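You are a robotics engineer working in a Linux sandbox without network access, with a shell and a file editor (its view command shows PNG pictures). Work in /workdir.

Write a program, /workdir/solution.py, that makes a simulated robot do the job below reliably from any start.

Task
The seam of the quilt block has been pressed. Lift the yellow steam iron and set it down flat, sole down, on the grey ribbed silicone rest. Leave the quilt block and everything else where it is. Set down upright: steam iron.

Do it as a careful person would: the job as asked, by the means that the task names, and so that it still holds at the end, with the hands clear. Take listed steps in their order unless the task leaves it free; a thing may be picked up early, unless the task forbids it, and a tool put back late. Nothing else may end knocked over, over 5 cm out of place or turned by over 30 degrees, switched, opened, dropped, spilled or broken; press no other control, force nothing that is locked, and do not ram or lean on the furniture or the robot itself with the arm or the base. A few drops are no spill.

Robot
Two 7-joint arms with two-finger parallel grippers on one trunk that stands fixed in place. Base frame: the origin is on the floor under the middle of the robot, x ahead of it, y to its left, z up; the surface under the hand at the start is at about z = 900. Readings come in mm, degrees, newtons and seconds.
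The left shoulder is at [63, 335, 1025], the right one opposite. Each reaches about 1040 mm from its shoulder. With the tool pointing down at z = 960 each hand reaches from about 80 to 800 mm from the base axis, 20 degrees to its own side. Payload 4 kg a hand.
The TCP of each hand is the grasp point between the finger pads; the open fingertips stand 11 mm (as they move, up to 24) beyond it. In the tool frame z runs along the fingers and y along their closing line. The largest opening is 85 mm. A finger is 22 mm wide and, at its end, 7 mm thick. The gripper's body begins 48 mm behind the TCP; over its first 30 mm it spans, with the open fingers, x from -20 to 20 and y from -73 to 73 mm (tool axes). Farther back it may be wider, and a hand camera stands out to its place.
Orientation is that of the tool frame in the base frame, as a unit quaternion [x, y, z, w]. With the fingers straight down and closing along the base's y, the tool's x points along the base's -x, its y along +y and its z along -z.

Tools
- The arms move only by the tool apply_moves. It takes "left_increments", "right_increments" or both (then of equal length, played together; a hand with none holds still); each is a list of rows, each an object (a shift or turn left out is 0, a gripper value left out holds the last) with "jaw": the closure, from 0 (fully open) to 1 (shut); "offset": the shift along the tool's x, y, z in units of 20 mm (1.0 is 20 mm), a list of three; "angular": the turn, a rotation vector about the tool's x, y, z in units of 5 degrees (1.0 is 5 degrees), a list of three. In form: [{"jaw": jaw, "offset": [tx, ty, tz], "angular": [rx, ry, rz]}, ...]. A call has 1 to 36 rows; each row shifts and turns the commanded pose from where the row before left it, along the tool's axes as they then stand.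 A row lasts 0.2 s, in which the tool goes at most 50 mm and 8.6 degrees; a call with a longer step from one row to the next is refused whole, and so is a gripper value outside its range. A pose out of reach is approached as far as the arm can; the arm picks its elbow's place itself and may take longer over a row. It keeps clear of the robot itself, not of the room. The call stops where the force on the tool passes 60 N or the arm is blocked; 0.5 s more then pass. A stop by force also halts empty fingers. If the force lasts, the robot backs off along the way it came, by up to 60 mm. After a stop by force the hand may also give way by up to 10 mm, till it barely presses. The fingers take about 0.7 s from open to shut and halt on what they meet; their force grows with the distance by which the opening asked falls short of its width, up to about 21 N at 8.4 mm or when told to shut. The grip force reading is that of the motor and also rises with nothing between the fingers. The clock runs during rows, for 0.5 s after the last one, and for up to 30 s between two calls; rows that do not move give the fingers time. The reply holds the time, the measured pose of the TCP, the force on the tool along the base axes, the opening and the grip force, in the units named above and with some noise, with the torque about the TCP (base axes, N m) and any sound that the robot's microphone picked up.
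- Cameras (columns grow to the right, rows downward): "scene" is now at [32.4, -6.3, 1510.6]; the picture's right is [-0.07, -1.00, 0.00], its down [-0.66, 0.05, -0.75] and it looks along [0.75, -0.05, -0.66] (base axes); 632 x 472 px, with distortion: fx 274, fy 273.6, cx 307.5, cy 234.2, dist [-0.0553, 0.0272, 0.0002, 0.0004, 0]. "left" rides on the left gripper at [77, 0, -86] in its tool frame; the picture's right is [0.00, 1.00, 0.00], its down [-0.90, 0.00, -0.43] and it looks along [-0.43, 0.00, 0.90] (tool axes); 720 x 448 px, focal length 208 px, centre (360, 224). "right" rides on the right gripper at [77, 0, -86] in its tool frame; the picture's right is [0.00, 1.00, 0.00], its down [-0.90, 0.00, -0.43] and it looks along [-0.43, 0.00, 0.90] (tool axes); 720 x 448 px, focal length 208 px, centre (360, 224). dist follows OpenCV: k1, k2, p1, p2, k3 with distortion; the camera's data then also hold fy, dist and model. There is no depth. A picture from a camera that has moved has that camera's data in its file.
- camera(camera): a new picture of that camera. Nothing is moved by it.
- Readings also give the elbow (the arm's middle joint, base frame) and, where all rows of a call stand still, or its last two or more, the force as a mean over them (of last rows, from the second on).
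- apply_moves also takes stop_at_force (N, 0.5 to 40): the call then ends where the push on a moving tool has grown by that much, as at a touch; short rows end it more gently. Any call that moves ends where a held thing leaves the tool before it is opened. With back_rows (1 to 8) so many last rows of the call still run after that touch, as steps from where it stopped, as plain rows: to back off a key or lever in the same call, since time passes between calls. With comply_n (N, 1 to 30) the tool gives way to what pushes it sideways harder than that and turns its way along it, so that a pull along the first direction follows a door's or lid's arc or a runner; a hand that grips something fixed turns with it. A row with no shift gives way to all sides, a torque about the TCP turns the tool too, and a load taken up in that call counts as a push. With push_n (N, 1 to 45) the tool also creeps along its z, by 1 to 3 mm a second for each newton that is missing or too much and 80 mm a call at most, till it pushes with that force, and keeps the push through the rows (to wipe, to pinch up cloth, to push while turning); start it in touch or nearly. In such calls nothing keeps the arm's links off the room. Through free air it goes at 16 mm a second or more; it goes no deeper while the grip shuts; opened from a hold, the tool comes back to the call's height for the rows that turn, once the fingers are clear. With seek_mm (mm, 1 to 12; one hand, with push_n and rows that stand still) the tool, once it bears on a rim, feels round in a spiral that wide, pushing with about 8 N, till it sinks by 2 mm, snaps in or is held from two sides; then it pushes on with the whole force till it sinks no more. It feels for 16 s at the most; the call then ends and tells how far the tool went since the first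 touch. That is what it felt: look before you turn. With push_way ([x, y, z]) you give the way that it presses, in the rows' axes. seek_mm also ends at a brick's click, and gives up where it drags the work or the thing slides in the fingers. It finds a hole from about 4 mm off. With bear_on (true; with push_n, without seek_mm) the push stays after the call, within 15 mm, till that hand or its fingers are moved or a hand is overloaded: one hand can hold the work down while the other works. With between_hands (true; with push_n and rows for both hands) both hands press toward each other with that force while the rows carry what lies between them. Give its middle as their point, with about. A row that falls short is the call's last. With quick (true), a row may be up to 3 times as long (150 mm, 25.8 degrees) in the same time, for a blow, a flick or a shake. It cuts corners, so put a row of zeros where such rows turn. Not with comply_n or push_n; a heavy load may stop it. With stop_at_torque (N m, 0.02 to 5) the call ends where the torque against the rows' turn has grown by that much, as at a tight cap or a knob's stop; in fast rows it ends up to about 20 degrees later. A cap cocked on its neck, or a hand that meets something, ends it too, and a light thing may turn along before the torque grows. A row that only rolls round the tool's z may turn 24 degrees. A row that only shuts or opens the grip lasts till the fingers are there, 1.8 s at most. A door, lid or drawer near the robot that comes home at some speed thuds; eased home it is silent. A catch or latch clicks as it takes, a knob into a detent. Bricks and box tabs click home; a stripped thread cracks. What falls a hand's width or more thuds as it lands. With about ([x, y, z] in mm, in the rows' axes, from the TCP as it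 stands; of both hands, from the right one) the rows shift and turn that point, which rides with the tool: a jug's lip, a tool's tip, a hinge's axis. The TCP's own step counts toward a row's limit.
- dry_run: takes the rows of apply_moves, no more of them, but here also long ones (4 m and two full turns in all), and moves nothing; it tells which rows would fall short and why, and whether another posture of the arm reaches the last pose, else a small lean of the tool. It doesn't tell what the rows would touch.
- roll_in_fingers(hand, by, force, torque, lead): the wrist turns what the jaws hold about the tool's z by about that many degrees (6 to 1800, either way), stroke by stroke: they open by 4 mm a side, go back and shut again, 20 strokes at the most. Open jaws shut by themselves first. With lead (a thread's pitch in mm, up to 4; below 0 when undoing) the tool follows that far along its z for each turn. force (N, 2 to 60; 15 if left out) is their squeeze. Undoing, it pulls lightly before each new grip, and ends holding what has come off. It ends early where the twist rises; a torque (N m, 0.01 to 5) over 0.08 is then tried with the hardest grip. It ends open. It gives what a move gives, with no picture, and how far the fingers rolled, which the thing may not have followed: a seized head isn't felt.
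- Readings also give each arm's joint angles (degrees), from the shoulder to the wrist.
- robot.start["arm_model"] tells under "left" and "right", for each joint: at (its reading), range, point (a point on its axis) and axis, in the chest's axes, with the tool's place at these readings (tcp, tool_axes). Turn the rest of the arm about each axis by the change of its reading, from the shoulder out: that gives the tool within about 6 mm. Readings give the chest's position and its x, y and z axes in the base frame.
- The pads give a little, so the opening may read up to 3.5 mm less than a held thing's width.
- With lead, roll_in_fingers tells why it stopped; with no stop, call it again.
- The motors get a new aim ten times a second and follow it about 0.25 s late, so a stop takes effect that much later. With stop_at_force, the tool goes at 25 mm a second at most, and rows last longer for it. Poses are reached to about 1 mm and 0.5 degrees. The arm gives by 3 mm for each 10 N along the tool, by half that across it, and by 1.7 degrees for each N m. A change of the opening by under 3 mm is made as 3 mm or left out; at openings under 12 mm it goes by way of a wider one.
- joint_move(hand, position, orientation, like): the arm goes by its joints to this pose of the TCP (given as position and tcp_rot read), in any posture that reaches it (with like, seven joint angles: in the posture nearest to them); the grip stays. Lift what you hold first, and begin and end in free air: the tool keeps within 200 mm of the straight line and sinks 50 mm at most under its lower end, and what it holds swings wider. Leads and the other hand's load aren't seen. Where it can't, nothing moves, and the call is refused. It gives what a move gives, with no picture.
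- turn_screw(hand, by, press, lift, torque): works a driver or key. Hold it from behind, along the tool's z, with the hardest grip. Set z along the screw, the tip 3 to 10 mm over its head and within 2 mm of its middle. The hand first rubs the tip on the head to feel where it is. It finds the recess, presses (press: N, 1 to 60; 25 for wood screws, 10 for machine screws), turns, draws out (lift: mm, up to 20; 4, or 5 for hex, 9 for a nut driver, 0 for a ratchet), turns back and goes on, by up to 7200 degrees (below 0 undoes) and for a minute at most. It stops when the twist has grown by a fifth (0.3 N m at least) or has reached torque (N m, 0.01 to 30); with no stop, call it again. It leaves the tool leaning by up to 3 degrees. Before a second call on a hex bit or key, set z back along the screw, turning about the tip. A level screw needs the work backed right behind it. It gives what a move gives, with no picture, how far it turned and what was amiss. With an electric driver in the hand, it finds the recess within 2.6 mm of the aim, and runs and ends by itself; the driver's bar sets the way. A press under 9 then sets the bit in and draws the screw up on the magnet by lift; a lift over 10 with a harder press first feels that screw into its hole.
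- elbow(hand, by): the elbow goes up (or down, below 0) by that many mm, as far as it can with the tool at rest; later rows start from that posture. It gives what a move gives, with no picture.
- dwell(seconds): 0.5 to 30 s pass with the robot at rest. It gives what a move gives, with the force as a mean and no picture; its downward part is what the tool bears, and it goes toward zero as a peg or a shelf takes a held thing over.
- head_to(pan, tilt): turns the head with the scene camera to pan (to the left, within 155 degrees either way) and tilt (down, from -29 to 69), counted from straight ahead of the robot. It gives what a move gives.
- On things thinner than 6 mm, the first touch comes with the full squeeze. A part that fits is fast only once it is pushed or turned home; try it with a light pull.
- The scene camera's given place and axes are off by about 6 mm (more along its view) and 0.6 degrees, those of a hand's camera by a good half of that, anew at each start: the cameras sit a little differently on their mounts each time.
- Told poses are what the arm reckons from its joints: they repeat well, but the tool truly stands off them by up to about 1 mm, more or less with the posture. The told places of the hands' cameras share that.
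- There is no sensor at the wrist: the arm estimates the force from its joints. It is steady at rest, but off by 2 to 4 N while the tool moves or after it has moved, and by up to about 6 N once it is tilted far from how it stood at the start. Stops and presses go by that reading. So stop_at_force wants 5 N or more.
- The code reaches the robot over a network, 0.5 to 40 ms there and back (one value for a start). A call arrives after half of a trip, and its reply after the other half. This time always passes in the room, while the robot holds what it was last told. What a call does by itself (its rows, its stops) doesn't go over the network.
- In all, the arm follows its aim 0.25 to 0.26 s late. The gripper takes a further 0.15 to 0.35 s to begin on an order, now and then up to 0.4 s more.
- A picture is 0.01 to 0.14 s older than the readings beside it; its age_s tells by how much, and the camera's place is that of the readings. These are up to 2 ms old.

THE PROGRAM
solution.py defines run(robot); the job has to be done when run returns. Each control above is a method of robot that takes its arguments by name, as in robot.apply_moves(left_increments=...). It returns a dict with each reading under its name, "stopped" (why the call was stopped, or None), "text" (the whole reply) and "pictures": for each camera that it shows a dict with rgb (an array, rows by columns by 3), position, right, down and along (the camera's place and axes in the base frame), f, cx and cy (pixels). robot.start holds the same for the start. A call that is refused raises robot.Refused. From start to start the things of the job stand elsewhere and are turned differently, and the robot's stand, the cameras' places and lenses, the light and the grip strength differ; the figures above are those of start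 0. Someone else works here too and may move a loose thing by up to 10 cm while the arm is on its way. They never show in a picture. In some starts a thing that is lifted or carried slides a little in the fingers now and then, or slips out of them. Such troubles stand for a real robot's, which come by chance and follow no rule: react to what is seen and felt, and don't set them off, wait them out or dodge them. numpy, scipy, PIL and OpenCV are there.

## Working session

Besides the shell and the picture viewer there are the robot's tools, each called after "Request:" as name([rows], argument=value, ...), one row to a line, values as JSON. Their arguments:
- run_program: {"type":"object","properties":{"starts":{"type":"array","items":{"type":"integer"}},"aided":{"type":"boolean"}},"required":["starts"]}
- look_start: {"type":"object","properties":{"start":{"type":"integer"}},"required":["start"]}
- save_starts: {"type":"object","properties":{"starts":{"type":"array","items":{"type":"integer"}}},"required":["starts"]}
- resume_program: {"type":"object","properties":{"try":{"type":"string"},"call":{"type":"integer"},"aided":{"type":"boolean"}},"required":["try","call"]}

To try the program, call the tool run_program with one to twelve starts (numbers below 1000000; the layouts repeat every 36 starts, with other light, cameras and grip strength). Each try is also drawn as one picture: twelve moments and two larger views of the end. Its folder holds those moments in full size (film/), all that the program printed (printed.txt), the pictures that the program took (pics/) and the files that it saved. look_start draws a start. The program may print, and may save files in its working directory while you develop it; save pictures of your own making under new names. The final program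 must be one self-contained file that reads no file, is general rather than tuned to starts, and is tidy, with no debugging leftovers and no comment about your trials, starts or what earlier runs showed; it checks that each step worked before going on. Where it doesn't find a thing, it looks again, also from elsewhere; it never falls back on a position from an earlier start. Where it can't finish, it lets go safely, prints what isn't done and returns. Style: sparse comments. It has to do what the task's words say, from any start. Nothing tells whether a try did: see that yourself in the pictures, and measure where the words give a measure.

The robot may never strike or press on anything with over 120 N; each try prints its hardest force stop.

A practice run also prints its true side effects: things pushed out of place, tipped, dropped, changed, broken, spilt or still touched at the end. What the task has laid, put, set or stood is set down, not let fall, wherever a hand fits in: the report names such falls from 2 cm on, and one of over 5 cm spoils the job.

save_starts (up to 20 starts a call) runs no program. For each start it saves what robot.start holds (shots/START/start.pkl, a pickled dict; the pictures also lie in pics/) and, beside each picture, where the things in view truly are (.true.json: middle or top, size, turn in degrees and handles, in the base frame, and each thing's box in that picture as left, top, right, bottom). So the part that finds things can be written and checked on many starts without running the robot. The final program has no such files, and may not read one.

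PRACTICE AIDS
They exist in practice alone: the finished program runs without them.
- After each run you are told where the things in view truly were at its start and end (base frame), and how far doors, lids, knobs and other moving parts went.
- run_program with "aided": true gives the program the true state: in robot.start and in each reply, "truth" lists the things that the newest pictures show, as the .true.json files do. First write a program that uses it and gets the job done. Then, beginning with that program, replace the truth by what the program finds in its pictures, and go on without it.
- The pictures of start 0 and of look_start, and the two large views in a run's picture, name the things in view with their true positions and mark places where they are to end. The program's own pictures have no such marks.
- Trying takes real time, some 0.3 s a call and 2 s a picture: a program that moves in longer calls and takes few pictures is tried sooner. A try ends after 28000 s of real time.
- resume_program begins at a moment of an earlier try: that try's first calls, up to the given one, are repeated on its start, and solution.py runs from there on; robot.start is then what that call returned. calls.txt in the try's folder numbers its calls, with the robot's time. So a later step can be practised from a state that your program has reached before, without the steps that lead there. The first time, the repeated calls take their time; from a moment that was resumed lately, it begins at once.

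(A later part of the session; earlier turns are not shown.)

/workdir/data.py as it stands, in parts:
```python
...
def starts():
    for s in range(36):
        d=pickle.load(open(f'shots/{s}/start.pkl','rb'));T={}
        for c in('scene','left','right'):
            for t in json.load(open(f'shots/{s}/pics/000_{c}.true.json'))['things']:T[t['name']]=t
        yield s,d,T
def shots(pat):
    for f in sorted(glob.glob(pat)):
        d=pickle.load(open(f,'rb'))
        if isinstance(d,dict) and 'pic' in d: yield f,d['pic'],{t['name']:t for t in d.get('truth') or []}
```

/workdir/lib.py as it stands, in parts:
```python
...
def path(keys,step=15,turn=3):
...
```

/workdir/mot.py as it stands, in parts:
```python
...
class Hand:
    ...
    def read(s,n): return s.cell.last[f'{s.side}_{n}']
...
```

View /workdir/pics/a.png

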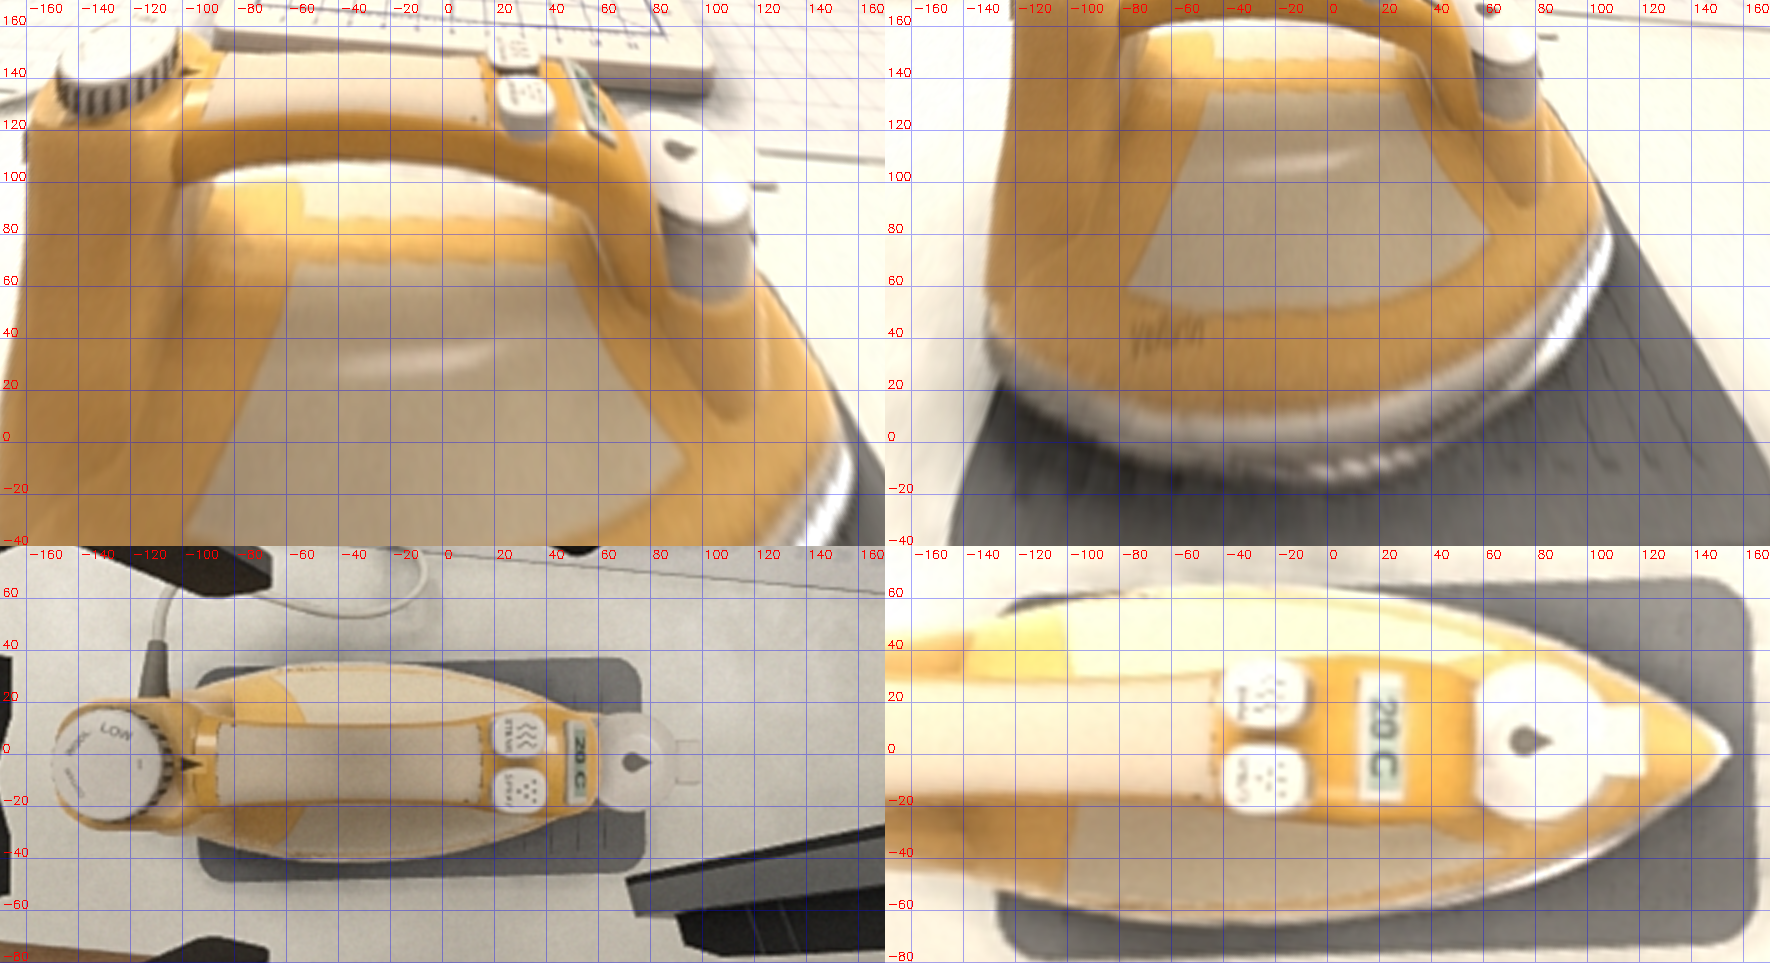

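```bash
cd /workdir && cat > vis.py <<'EOF'
import numpy as np,cv2
from scipy.spatial.transform import Rotation as Rot
GRIP=np.array([-24.,0,126])
Y,B,W=1.0,0.3,0.0
PARTS={
 'body':[(Y,[(149,0,14),(128,20,16),(98,38,18),(58,53,19),(10,61,20),(-50,63,20),(-110,55,20),(-143,44,22),(-147,0,22),(-145,30,62),(-145,0,64),(-60,0,76),(45,0,76),(105,14,62),(-50,52,48),(40,47,46)]),
         (B,[(-80,56,36),(-30,59,34),(30,54,35),(75,36,45),(48,9,75),(-55,9,76),(-10,44,60)])],
 'rear':[(Y,[(-149,36,55),(-100,34,62),(-97,20,125),(-108,18,142),(-146,22,130),(-151,8,130)]),
         (W,[(-144,0,143),(-139,15,145),(-124,21,149),(-109,15,153),(-104,0,154),(-107,12,143),(-124,22,138),(-142,13,133)])],
 'handle':[(Y,[(-102,14,116),(-102,16,132),(-40,16,126),(45,16,112),(45,19,130),(-40,8,140)]),
         (B,[(-88,15,133),(-88,6,139),(-30,14,135),(-30,5,141),(15,15,132),(15,6,137)])],
 'front':[(Y,[(15,19,130),(48,20,133),(68,19,120),(86,19,66),(55,18,72),(40,18,112)]),
         (W,[(19,16,141),(25,19,141),(38,17,140),(20,17,133),(38,18,131)]),
         (W,[(48,16,136),(64,16,126)])],
 'lid':[(W,[(72,0,116),(78,15,113),(92,20,109),(108,13,104),(113,0,102),(112,8,72),(97,16,72),(82,10,76)])],
}
PARTS={n:[(c,np.array(v,float)) for c,v in g] for n,g in PARTS.items()}
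def turn(p): return Rot.from_euler('ZXY',[p[3],-p[5],-p[4]],degrees=True).as_matrix()
def project(P,X):
    d=np.asarray(X,float)-P['position']
    z=np.maximum(d@P['along'],1e-3);x=np.clip(d@P['right']/z,-3,3);y=np.clip(d@P['down']/z,-3,3)
    if 'dist' in P:
        k1,k2,p1,p2,k3=P['dist'];r=x*x+y*y;g=1+k1*r+k2*r*r+k3*r**3
        x,y=x*g+2*p1*x*y+p2*(r+2*x*x),y*g+p1*(r+2*y*y)+2*p2*x*y
    return np.stack([P['f']*x+P['cx']-.5,P.get('fy',P['f'])*y+P['cy']-.5],-1).astype(np.float32)
def sample(P,im,X):
    uv=project(P,X);return cv2.remap(im,uv[...,0],uv[...,1],cv2.INTER_LINEAR)
def colours(P):
    if 'maps' in P: return P['maps']
    a=cv2.GaussianBlur(P['rgb'].astype(np.float32),(0,0),0.6)
    f=a.reshape(-1,3)[::7];hi=f.max(1)
    ok=(hi<250)&(f.min(1)>0.7*hi);ok&=hi>np.median(hi[ok])
    r,g,b=(a/np.median(f[ok]/f[ok].mean(1,keepdims=True),0)).transpose(2,0,1)
    white=np.percentile(g,85)
    hue=(g-b)/np.maximum(r-b,1)
    yel=np.clip(((r-b)/(r+8)-0.1)/0.35,0,1)*np.clip((hue-0.44)/0.08,0,1)
    seen=(cv2.erode(r,np.ones((3,3)))>0.27*white)
    P['maps']=np.dstack([yel,seen,g/white]).astype(np.float32)
    return P['maps']
N=220
class View:
    def __init__(s,P,p):
        s.o=np.array(P['position'],float);d=p[:3]+turn(p)@[20,0,-55]-s.o;s.dist=np.linalg.norm(d);z=d/s.dist
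        x=np.cross(P['down'],z);x/=np.linalg.norm(x);s.A=np.array([x,np.cross(z,x),z])
        s.f=np.sqrt(max(s.dist**2-100**2,100**2))/2.0
        t=(np.arange(N)-(N-1)/2)/s.f;u,v=np.meshgrid(t,t)
        m=sample(P,colours(P),s.o+np.dstack([u,v,np.ones_like(u)])@s.A*100)
        s.obs,s.seen=m[...,0].copy(),m[...,1].copy()
    def paint(s,p,parts=None):
        parts=parts or PARTS
        R=turn(p);eye=R.T@(s.o-p[:3])+GRIP;M=(s.A@R).T
        im=np.zeros((2*N,2*N),np.uint8)
        def fill(c,v):
            q=(v-eye)@M;uv=q[:,:2]/np.maximum(q[:,2:],5)*(2*s.f)+(N-.5)
            cv2.fillConvexPoly(im,cv2.convexHull((uv*16).astype(np.int32)),int(c*255),cv2.LINE_AA,4)
        side=1 if eye[1]>0 else -1
        for sg in(-side,side):
            for c,v in parts['body']: fill(c,v*[1,sg,1])
        for n in sorted(list(parts)[1:],key=lambda n:-abs(parts[n][0][1][:,0].mean()-eye[0])):
            for c,v in parts[n]: fill(c,np.vstack([v,v*[1,-1,1]]))
        return cv2.resize(im,(N,N),interpolation=cv2.INTER_AREA).astype(np.float32)/255
    def diff(s,p,blur,parts=None):
        k=max(1,int(blur));return cv2.GaussianBlur((s.paint(p,parts)-s.obs)*s.seen,(0,0),blur)[::k,::k].ravel()*k
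    def fit(s,p0,sig,blurs=(6,3,1.5),start=None,parts=None,its=6):
        p=np.array(p0 if start is None else start,float);sig=np.array(sig,float)
        for blur in blurs:
            h=np.array([1,1,1,.6,.6,1])*max(1,blur/1.5)*.7
            for _ in range(its):
                r=s.diff(p,blur,parts);J=np.array([(s.diff(p+d,blur,parts)-s.diff(p-d,blur,parts))/(2*d.sum()) for d in np.diag(h)])
                w=1/(1+(r/(0.3*max(1,int(blur))))**2)
                H=(J*w)@J.T+np.diag(1/sig**2)
                d=-np.linalg.solve(H,(J*w)@r+(p-p0)/sig**2);p+=d
                if np.abs(d/h).max()<0.15:break
        return p
    def match(s,p):
        m=s.paint(p);near=cv2.dilate(m,np.ones((13,13)))>0.1;w=s.seen*near
        return float((np.minimum(m,s.obs)*w).sum()/max((np.maximum(m,s.obs)*w).sum(),1)),float((m*s.seen).sum()/max(m.sum(),1))
def truepose(T):
    t=T['steam iron'];c=np.array(t['centre'],float);p=np.r_[c,t['yaw'],0,0]
    if t['tilt']>0:
        d=np.array(t['handles'][0])-c;u=np.array([np.cos(np.radians(p[3])),np.sin(np.radians(p[3])),0])
        p[4]=np.degrees(np.arctan2(-d@u,d[2]))-30;p[5]=-np.degrees(np.arcsin(d@[-u[1],u[0],0]/58))*-1
    p[:3]=c+turn(p)@(GRIP-[0,0,71]);return p
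def overlay(V,p,parts=None):
    m=V.paint(p,parts);return (np.dstack([V.obs*V.seen+.3*(1-V.seen),m,m*.5+.3*(1-V.seen)]).clip(0,1)*255).astype(np.uint8)
EOF
cat > m4.py <<'EOF'
from vis import *;from data import *;import sys,time
T=[]
for pat in sys.argv[1:]:
  for f,P,t in shots(pat):
    if 'steam iron' not in t: continue
    p0=truepose(t);V=View(P,p0);t0=time.time();p=V.fit(p0,[20,20,20,10,10,10],(3,1.5));d=p-p0;d[:3]=turn(p0).T@d[:3]
    print(f[5:-4],int(V.dist),d.round(1),np.round(V.match(p),2),round(time.time()-t0,2))
    T.append(cv2.resize(overlay(V,p),(300,300)))
while len(T)%6:T.append(T[0]*0)
cv2.imwrite('pics/a.png',np.vstack([np.hstack(T[i:i+6]) for i in range(0,len(T),6)])[...,::-1])
EOF
python m4.py 'runs/015*/*.pkl' 'runs/013*/0[5-9]*.pkl'
```

```text
015_start0/01_s_scene 705 [  0.6   8.6 -10.4   0.    0.6   3.8] [0.83 1.  ] 0.26
015_start0/02_v_right 210 [ 1.3 -0.1  3.3  1.2 -1.5  1. ] [0.54 0.79] 0.25
015_start0/03_v_right 217 [ 1.8  0.1  2.7  0.3 -1.8  0.5] [0.48 0.93] 0.44
015_start0/04_v_right 229 [ 2.5 -0.8  3.5 -0.9 -0.9 -2. ] [0.62 0.82] 0.34
015_start0/05_v_right 319 [  1.8   4.7 -11.9  -0.6  -0.4  -0.6] [0.63 1.  ] 0.44
015_start0/06_v_right 318 [ 1.2 10.1 -4.2  1.  -0.5  4.5] [0.8 1. ] 0.28
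015_start0/07_v_right 291 [-1.5  3.1 -4.6 -0.8 -0.9 -0.5] [0.73 1.  ] 0.24
015_start0/08_v_right 341 [-1.2  2.2  2.  -1.5  0.7 -0.5] [0.77 1.  ] 0.22
015_start0/09_v_right 340 [-2.1  0.7 -2.6 -0.  -0.5  0.7] [0.56 1.  ] 0.47
015_start0/10_v_right 373 [-3.5  0.7 -1.9 -0.2 -2.  -0.2] [0.7 1. ] 0.29
015_start0/11_s_scene 705 [ 0.7  8.  -9.8 -0.1  0.7  3.7] [0.83 1.  ] 0.26
015_start0/12_v_left 385 [ 18.9  -5.  -27.9  -1.   -2.8   0.8] [0.63 1.  ] 0.35
015_start0/13_v_left 316 [ 8.7 -8.6 -8.2 -0.  -2.7  0.3] [0.67 1.  ] 0.41
013_start0/05_v_left 316 [  0.7  -5.1 -13.4   0.8   2.7   0.8] [0.63 1.  ] 0.35
013_start0/06_v_left 258 [ 0.6 -4.  -4.8  0.6  1.6  0.8] [0.62 1.  ] 0.42
013_start0/07_v_left 252 [ 1.5 -4.7 -0.3  1.8 -1.8  2.4] [0.62 1.  ] 0.33
013_start0/08_v_left 251 [-9.1 -4.9 -9.9  0.6  2.4  1.1] [0.63 0.58] 0.44
013_start0/09_v_left 247 [ 1.3 -4.3  0.2  2.  -1.1  2.5] [0.7  0.97] 0.35
```

View /workdir/pics/a.png

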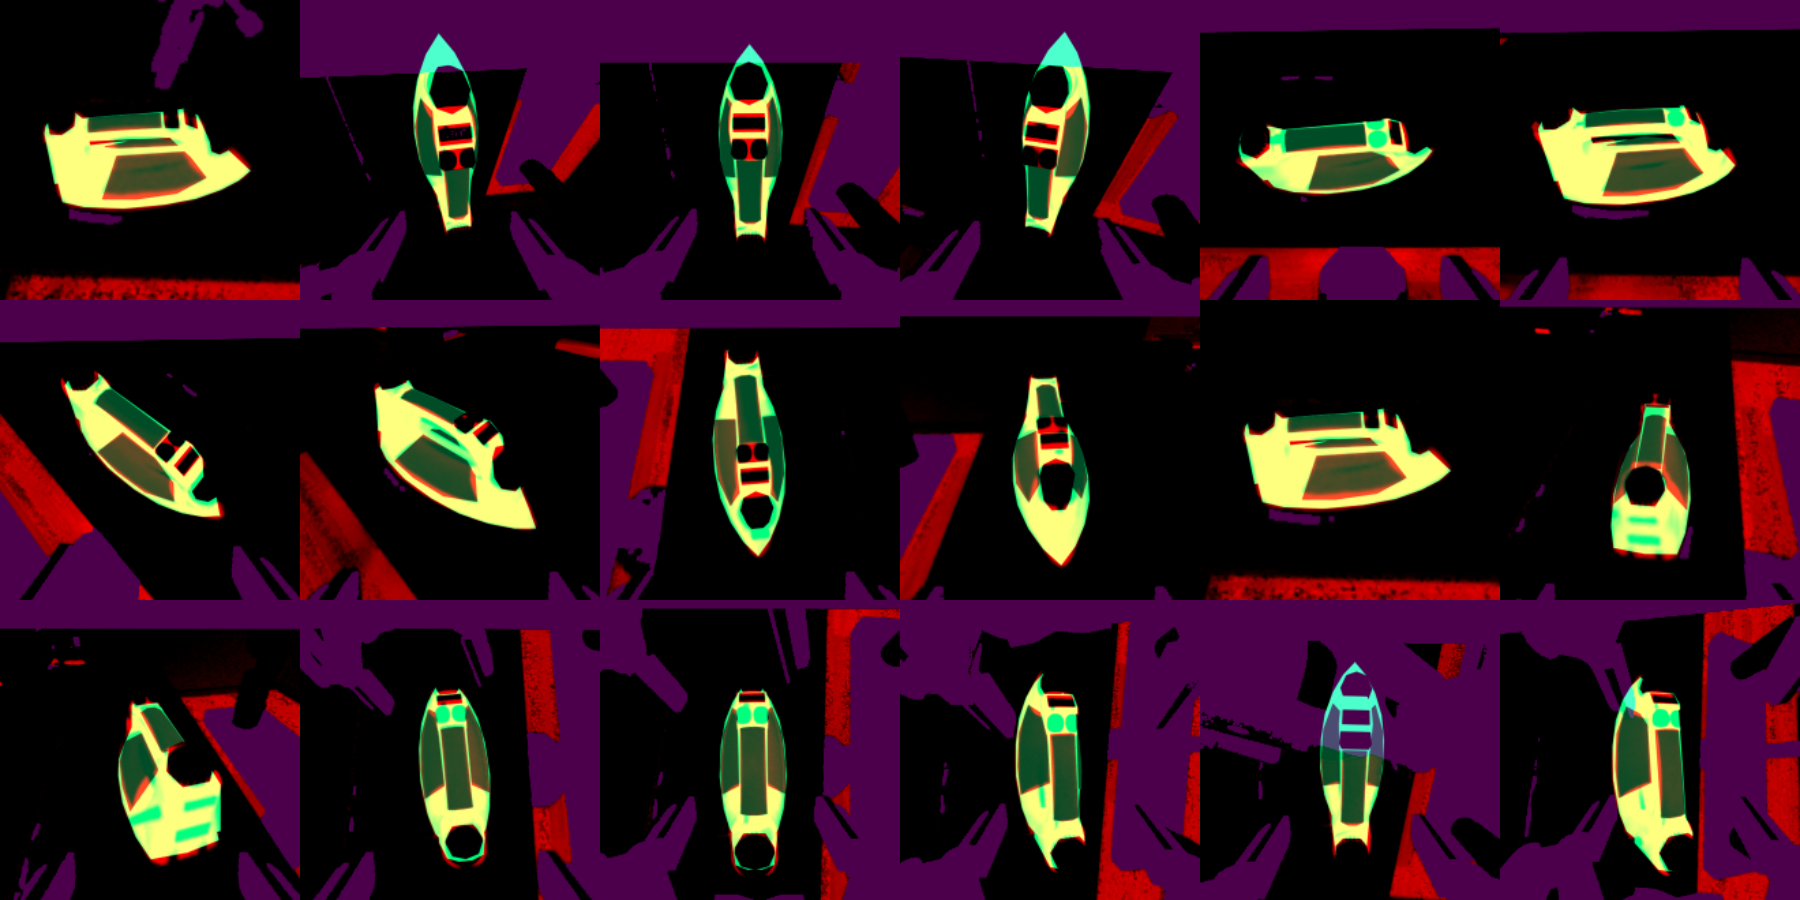

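```bash
cd /workdir && python - <<'EOF'
s=open('vis.py').read()
a=s.index(" 'handle':");b=s.index(" 'lid':")
s=s[:a]+""" 'handle':[(Y,[(-102,14,116),(-102,16,132),(-40,16,126),(45,16,112),(45,19,130),(-40,8,140)]),
         (Y,[(15,19,130),(48,20,133),(68,19,120),(86,19,66),(55,18,72),(40,18,112)]),
         (B,[(-88,15,133),(-88,6,139),(-30,14,135),(-30,5,141),(15,15,132),(15,6,137)]),
         (W,[(48,16,136),(64,16,126)]),
         (W,[(19,16,141),(25,19,141),(38,17,140),(20,17,133),(38,18,131)])],
"""+s[b:]
s=s.replace("PARTS={n:[(c,np.array(v,float)) for c,v in g] for n,g in PARTS.items()}","""PARTS={n:[(c,np.array(v,float)) for c,v in g] for n,g in PARTS.items()}
import os,pickle
if os.path.exists('parts.pkl'): PARTS=pickle.load(open('parts.pkl','rb'))""")
open('vis.py','w').write(s)
EOF
cat > learn.py <<'EOF'
import os;os.environ['OMP_NUM_THREADS']='1';os.environ['OPENBLAS_NUM_THREADS']='1'
from vis import *;from data import *;import sys,time,multiprocessing as mp
cv2.setNumThreads(1)
items=[]
def add(f,P,t):
    if 'steam iron' not in t: return
    p0=truepose(t);V=View(P,p0);tilt=t['steam iron']['tilt']>0
    sig=np.array([3,3,3,.5,.4,.4])*(2 if 'dist' in P else 1)
    if tilt: sig[4:]=2
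    p=V.fit(p0,sig/8,(3,1.5));m,v=V.match(p)
    if m>0.45 and v>0.7 and V.dist<(1200 if 'dist' in P else 520): items.append([f,V,p0,sig,p])
for pat in ['runs/004*/*.pkl','runs/005*/*.pkl','runs/007*/*.pkl','runs/010*/*.pkl','runs/011*/*.pkl','runs/013*/*v_*.pkl','runs/015*/*.pkl']+sys.argv[2:]:
    for f,P,t in shots(pat): add(f,P,t)
for s,d,T in starts():
    if s in(0,2,3,4,7,11,14,15,16,17,18,19,24,29,31,32,34): add(f's{s}',d['pictures']['scene'],T)
print(len(items))
def pack(parts): return np.concatenate([v.ravel() for g in parts.values() for c,v in g])
def unpack(x):
    o={};i=0
    for n,g in PARTS.items():
        o[n]=[]
        for c,v in g:o[n].append((c,x[i:i+v.size].reshape(-1,3)));i+=v.size
    return o
x0=pack(PARTS);x=x0.copy();free=[i for i in range(len(x)) if not(i%3==1 and x0[i]==0)]
def work(a):
    i,x,p=a;f,V,p0,sig,_=items[i];parts=unpack(x);blur=1.5
    p=V.fit(p0,sig/4,(1.5,),start=p,parts=parts,its=3)
    r=V.diff(p,blur,parts);w=1/(1+(r/.3)**2);h=np.array([1,1,1,.6,.6,1])*.7
    k=cv2.dilate(V.paint(p,parts),np.ones((11,11))).ravel()>0
    Jp=np.array([(V.diff(p+d,blur,parts)-V.diff(p-d,blur,parts))[k]/(2*d.sum()) for d in np.diag(h)])
    Js=[]
    for j in free:
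        e=np.zeros(len(x));e[j]=1.2
        Js.append((V.diff(p,blur,unpack(x+e))-V.diff(p,blur,unpack(x-e)))[k]/2.4)
    Js=np.array(Js);r=r[k];w=w[k];pr=16/sig**2
    A=(Jp*w)@Jp.T+np.diag(pr);Bm=(Js*w)@Jp.T;gp=(Jp*w)@r+pr*(p-p0);Ai=np.linalg.inv(A)
    return (Js*w)@Js.T-Bm@Ai@Bm.T,(Js*w)@r-Bm@Ai@gp,p,(0.09*np.log1p((r/.3)**2)).sum()
for it in range(int(sys.argv[1])):
    with mp.Pool(2) as pool: res=pool.map(work,[(i,x,I[4]) for i,I in enumerate(items)])
    H=sum(r[0] for r in res);g=sum(r[1] for r in res)
    for I,r in zip(items,res):I[4]=r[2]
    d=-np.linalg.solve(H+np.eye(len(free))*1.0+.05*np.diag(np.diag(H)),g+.3*(x-x0)[free]);x[free]+=d.clip(-4,4)
    x[1::3]=np.abs(x[1::3])
    print(it,round(sum(r[3] for r in res)),abs(d).max().round(1),flush=True)
    pickle.dump(unpack(x.copy()),open('parts_new.pkl','wb'))
for n,g in unpack(x).items():
    for c,v in g:print(n,c,[tuple(map(int,r)) for r in v.round()])
EOF
time timeout 570 python learn.py 9
```

```text
91
0 20067 4.6
1 14494 3.1
2 11926 4.2
3 11112 2.2
4 10790 2.1
5 10625 1.1
6 10569 4.2
7 10551 2.2
8 10516 1.8
body 1.0 [(147, 0, 13), (127, 17, 14), (95, 34, 14), (56, 47, 14), (10, 56, 13), (-52, 59, 13), (-109, 50, 14), (-142, 39, 12), (-147, 0, 19), (-145, 28, 59), (-148, 0, 65), (-61, 0, 78), (46, 0, 80), (108, 12, 68), (-51, 51, 53), (39, 44, 45)]
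body 0.3 [(-79, 54, 46), (-30, 54, 42), (29, 50, 41), (71, 38, 44), (42, 10, 76), (-51, 8, 77), (-10, 43, 57)]
rear 1.0 [(-140, 29, 54), (-104, 35, 62), (-97, 21, 128), (-108, 21, 142), (-142, 22, 135), (-149, 7, 132)]
rear 0.0 [(-146, 0, 144), (-139, 16, 145), (-124, 20, 149), (-110, 16, 151), (-106, 0, 153), (-105, 10, 144), (-123, 20, 141), (-140, 10, 141)]
handle 1.0 [(-102, 12, 117), (-102, 16, 132), (-40, 15, 126), (45, 12, 116), (45, 13, 128), (-40, 6, 137)]
handle 1.0 [(14, 17, 128), (47, 22, 128), (69, 16, 115), (82, 19, 65), (61, 16, 77), (40, 18, 112)]
handle 0.3 [(-88, 14, 137), (-88, 5, 140), (-30, 11, 135), (-30, 3, 138), (16, 13, 134), (14, 6, 136)]
handle 0.0 [(50, 16, 133), (60, 16, 126)]
handle 0.0 [(20, 16, 142), (25, 20, 142), (37, 16, 139), (21, 19, 133), (36, 18, 134)]
lid 0.0 [(77, 0, 113), (78, 17, 111), (92, 24, 109), (110, 16, 104), (113, 0, 102), (113, 7, 74), (98, 21, 78), (78, 14, 76)]
real	3m29.231s
user	5m32.442s
sys	0m3.357s
```

```bash
cd /workdir && cp parts_new.pkl parts.pkl && python m4.py 'runs/015*/0[2-9]*.pkl' 'runs/015*/1[23]*.pkl' 'runs/011*/*.pkl' 'runs/007*/*.pkl'
```

```text
015_start0/02_v_right 210 [ 4.1  0.5  4.3  0.4  0.  -0.1] [0.71 0.82] 0.11
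015_start0/03_v_right 217 [ 2.1  0.   1.8  0.4 -1.5  0.8] [0.63 0.94] 0.08
015_start0/04_v_right 229 [ 3.6 -1.3  2.9  0.1 -0.  -0.4] [0.76 0.84] 0.09
015_start0/05_v_right 319 [ 1.6  0.5 -1.5 -0.1  0.  -0.4] [0.71 1.  ] 0.15
015_start0/06_v_right 318 [ 0.5 -1.7  3.6  0.4 -0.   0.2] [0.87 1.  ] 0.12
015_start0/07_v_right 291 [ 0.9 -0.1  1.3  0.1 -0.1  0.2] [0.8 1. ] 0.07
015_start0/08_v_right 341 [ 0.9 -0.2  1.8  0.1  0.3  0.5] [0.83 1.  ] 0.08
015_start0/09_v_right 340 [ 0.9 -0.   2.6  0.4  0.4  0.8] [0.69 1.  ] 0.08
015_start0/12_v_left 385 [ 4.2 -5.1 -0.5 -0.1  0.3  0.9] [0.71 1.  ] 0.15
015_start0/13_v_left 316 [-1.1 -3.1  3.3  0.4  0.4  1.8] [0.72 1.  ] 0.15
011_start0/01_pre_right 253 [-1.6  1.3  2.7  0.   0.2  0.4] [0.75 1.  ] 0.08
011_start0/02_lift_scene 864 [-2.9 -2.2 -0.8 -0.5 -0.5  0.4] [0.8  0.97] 0.15
011_start0/03_a_scene 733 [  3.8  -7.1 -10.5  -0.1  -2.7   0.8] [0.75 0.88] 0.16
011_start0/04_b_scene 762 [ 7.3 -1.2 -0.7  0.5 -0.7  1. ] [0.87 0.97] 0.16
011_start0/05_c_scene 778 [ 7.8 -1.3 -0.9  0.3  0.   1.4] [0.87 0.97] 0.18
011_start0/06_c_left 830 [0. 0. 0. 0. 0. 0.] [0. 0.] 0.03
011_start0/07_d_scene 770 [ 8.4  0.7 -1.3  0.8 -0.6  2.2] [0.88 0.97] 0.17
011_start0/08_e_scene 680 [ 1.  -5.4  4.3 -1.4  0.2  0.6] [0.89 0.96] 0.09
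011_start0/09_e_left 479 [-8.1 -6.2 13.3 -0.3  2.3 -0.3] [0.78 0.95] 0.18
011_start0/10_e_right 130 [ 3.1  2.4  4.9  0.2 -0.4  5.3] [0.75 0.87] 0.13
011_start0/11_f_scene 700 [ 1.1 -4.3  1.3 -0.2 -0.2  0.3] [0.89 0.96] 0.08
011_start0/12_end_right 212 [4.8 2.3 4.5 1.5 0.4 2. ] [0.66 0.82] 0.11
011_start0/13_end_left 503 [ 0.3 -6.   4.3  0.1  0.4 -0. ] [0.79 1.  ] 0.12
011_start0/14_end_scene 705 [ 1.1 -5.9  2.  -0.1  0.2 -0. ] [0.88 1.  ] 0.1
011_start13/01_pre_right 257 [-1.3 -0.4 -5.4 -0.3  0.8  0.1] [0.72 1.  ] 0.12
011_start13/02_lift_scene 848 [ 6.3 -5.1 -5.4 -0.3  0.2 -0.5] [0.82 0.97] 0.15
011_start13/03_a_scene 676 [ 3.8  3.1 -3.5  0.5 -1.8  1.1] [0.76 0.88] 0.18
011_start13/04_b_scene 710 [ 2.2  6.4 -5.1  1.7 -0.9  1.2] [0.88 0.97] 0.13
011_start13/05_c_scene 769 [ 4.1  6.8 -6.9  1.4 -0.6  2. ] [0.87 0.96] 0.12
011_start13/06_c_left 889 [0. 0. 0. 0. 0. 0.] [0. 0.] 0.03
011_start13/07_d_scene 644 [ 1.3  8.2 -5.2  0.6 -0.5  1.6] [0.89 0.95] 0.11
011_start13/08_e_scene 657 [-2.9  3.6  1.8 -0.3 -0.3 -0.7] [0.88 0.96] 0.06
011_start13/09_e_left 360 [-7.6 -2.9  3.8  1.5 -0.4  0.3] [0.72 0.95] 0.13
011_start13/10_e_right 131 [-7.4 -1.6 -1.8  0.1 -0.6 -0.6] [0.74 0.93] 0.11
011_start13/11_f_scene 671 [-3.5  3.8  1.4  0.  -1.   0.2] [0.88 0.95] 0.12
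011_start13/12_end_right 215 [-4.4 -1.3  0.1 -0.2  1.   0.6] [0.73 0.8 ] 0.11
011_start13/13_end_left 383 [-5.8 -4.   1.9 -0.2  0.   0.1] [0.71 1.  ] 0.16
011_start13/14_end_scene 676 [-3.6  5.4 -0.6 -0.8 -0.4  0. ] [0.84 1.  ] 0.11
007_start34/closed_right 169 [ 1.3 -1.5 -8.3 -0.3  0.4 -0.6] [0.59 0.4 ] 0.12
007_start34/in0_left 604 [ 4.7 -8.3 -4.9  0.1 -0.6  6.9] [0.91 0.13] 0.16
007_start34/in1_left 579 [2.2 0.4 1.2 2.6 1.7 2.4] [0.89 0.12] 0.16
007_start34/in2_left 554 [ 4.9 -5.9 -1.5  0.9  0.3 -0.2] [0.89 0.14] 0.16
007_start34/in3_left 529 [ 7.4 -7.9 -3.   0.7  0.8 -0.3] [0.87 0.19] 0.16
007_start34/in4_left 505 [ 3.4 -1.2  0.3  0.7  0.2  1.1] [0.87 0.32] 0.17
007_start34/in5_left 483 [3.2 0.2 0.6 1.6 0.9 2.4] [0.88 0.46] 0.15
007_start34/open_left 630 [ 4.  -4.7 -3.8 -1.4 -0.6  7.5] [0.95 0.17] 0.17
007_start34/pre 260 [-1.3 -1.  -3.4 -0.1  0.6  0.2] [0.78 1.  ] 0.15
007_start34/up_left 472 [ 3.2 -0.7 -1.1  2.1  0.6  3.1] [0.85 0.41] 0.18
007_start34/up_right 170 [ 0.8 -0.8 -6.5 -0.3  0.2 -0.5] [0.61 0.38] 0.15
007_start34/up_scene 832 [  0.  -20.5  -0.3  -0.6  -0.3   0.7] [0.83 0.95] 0.16
```

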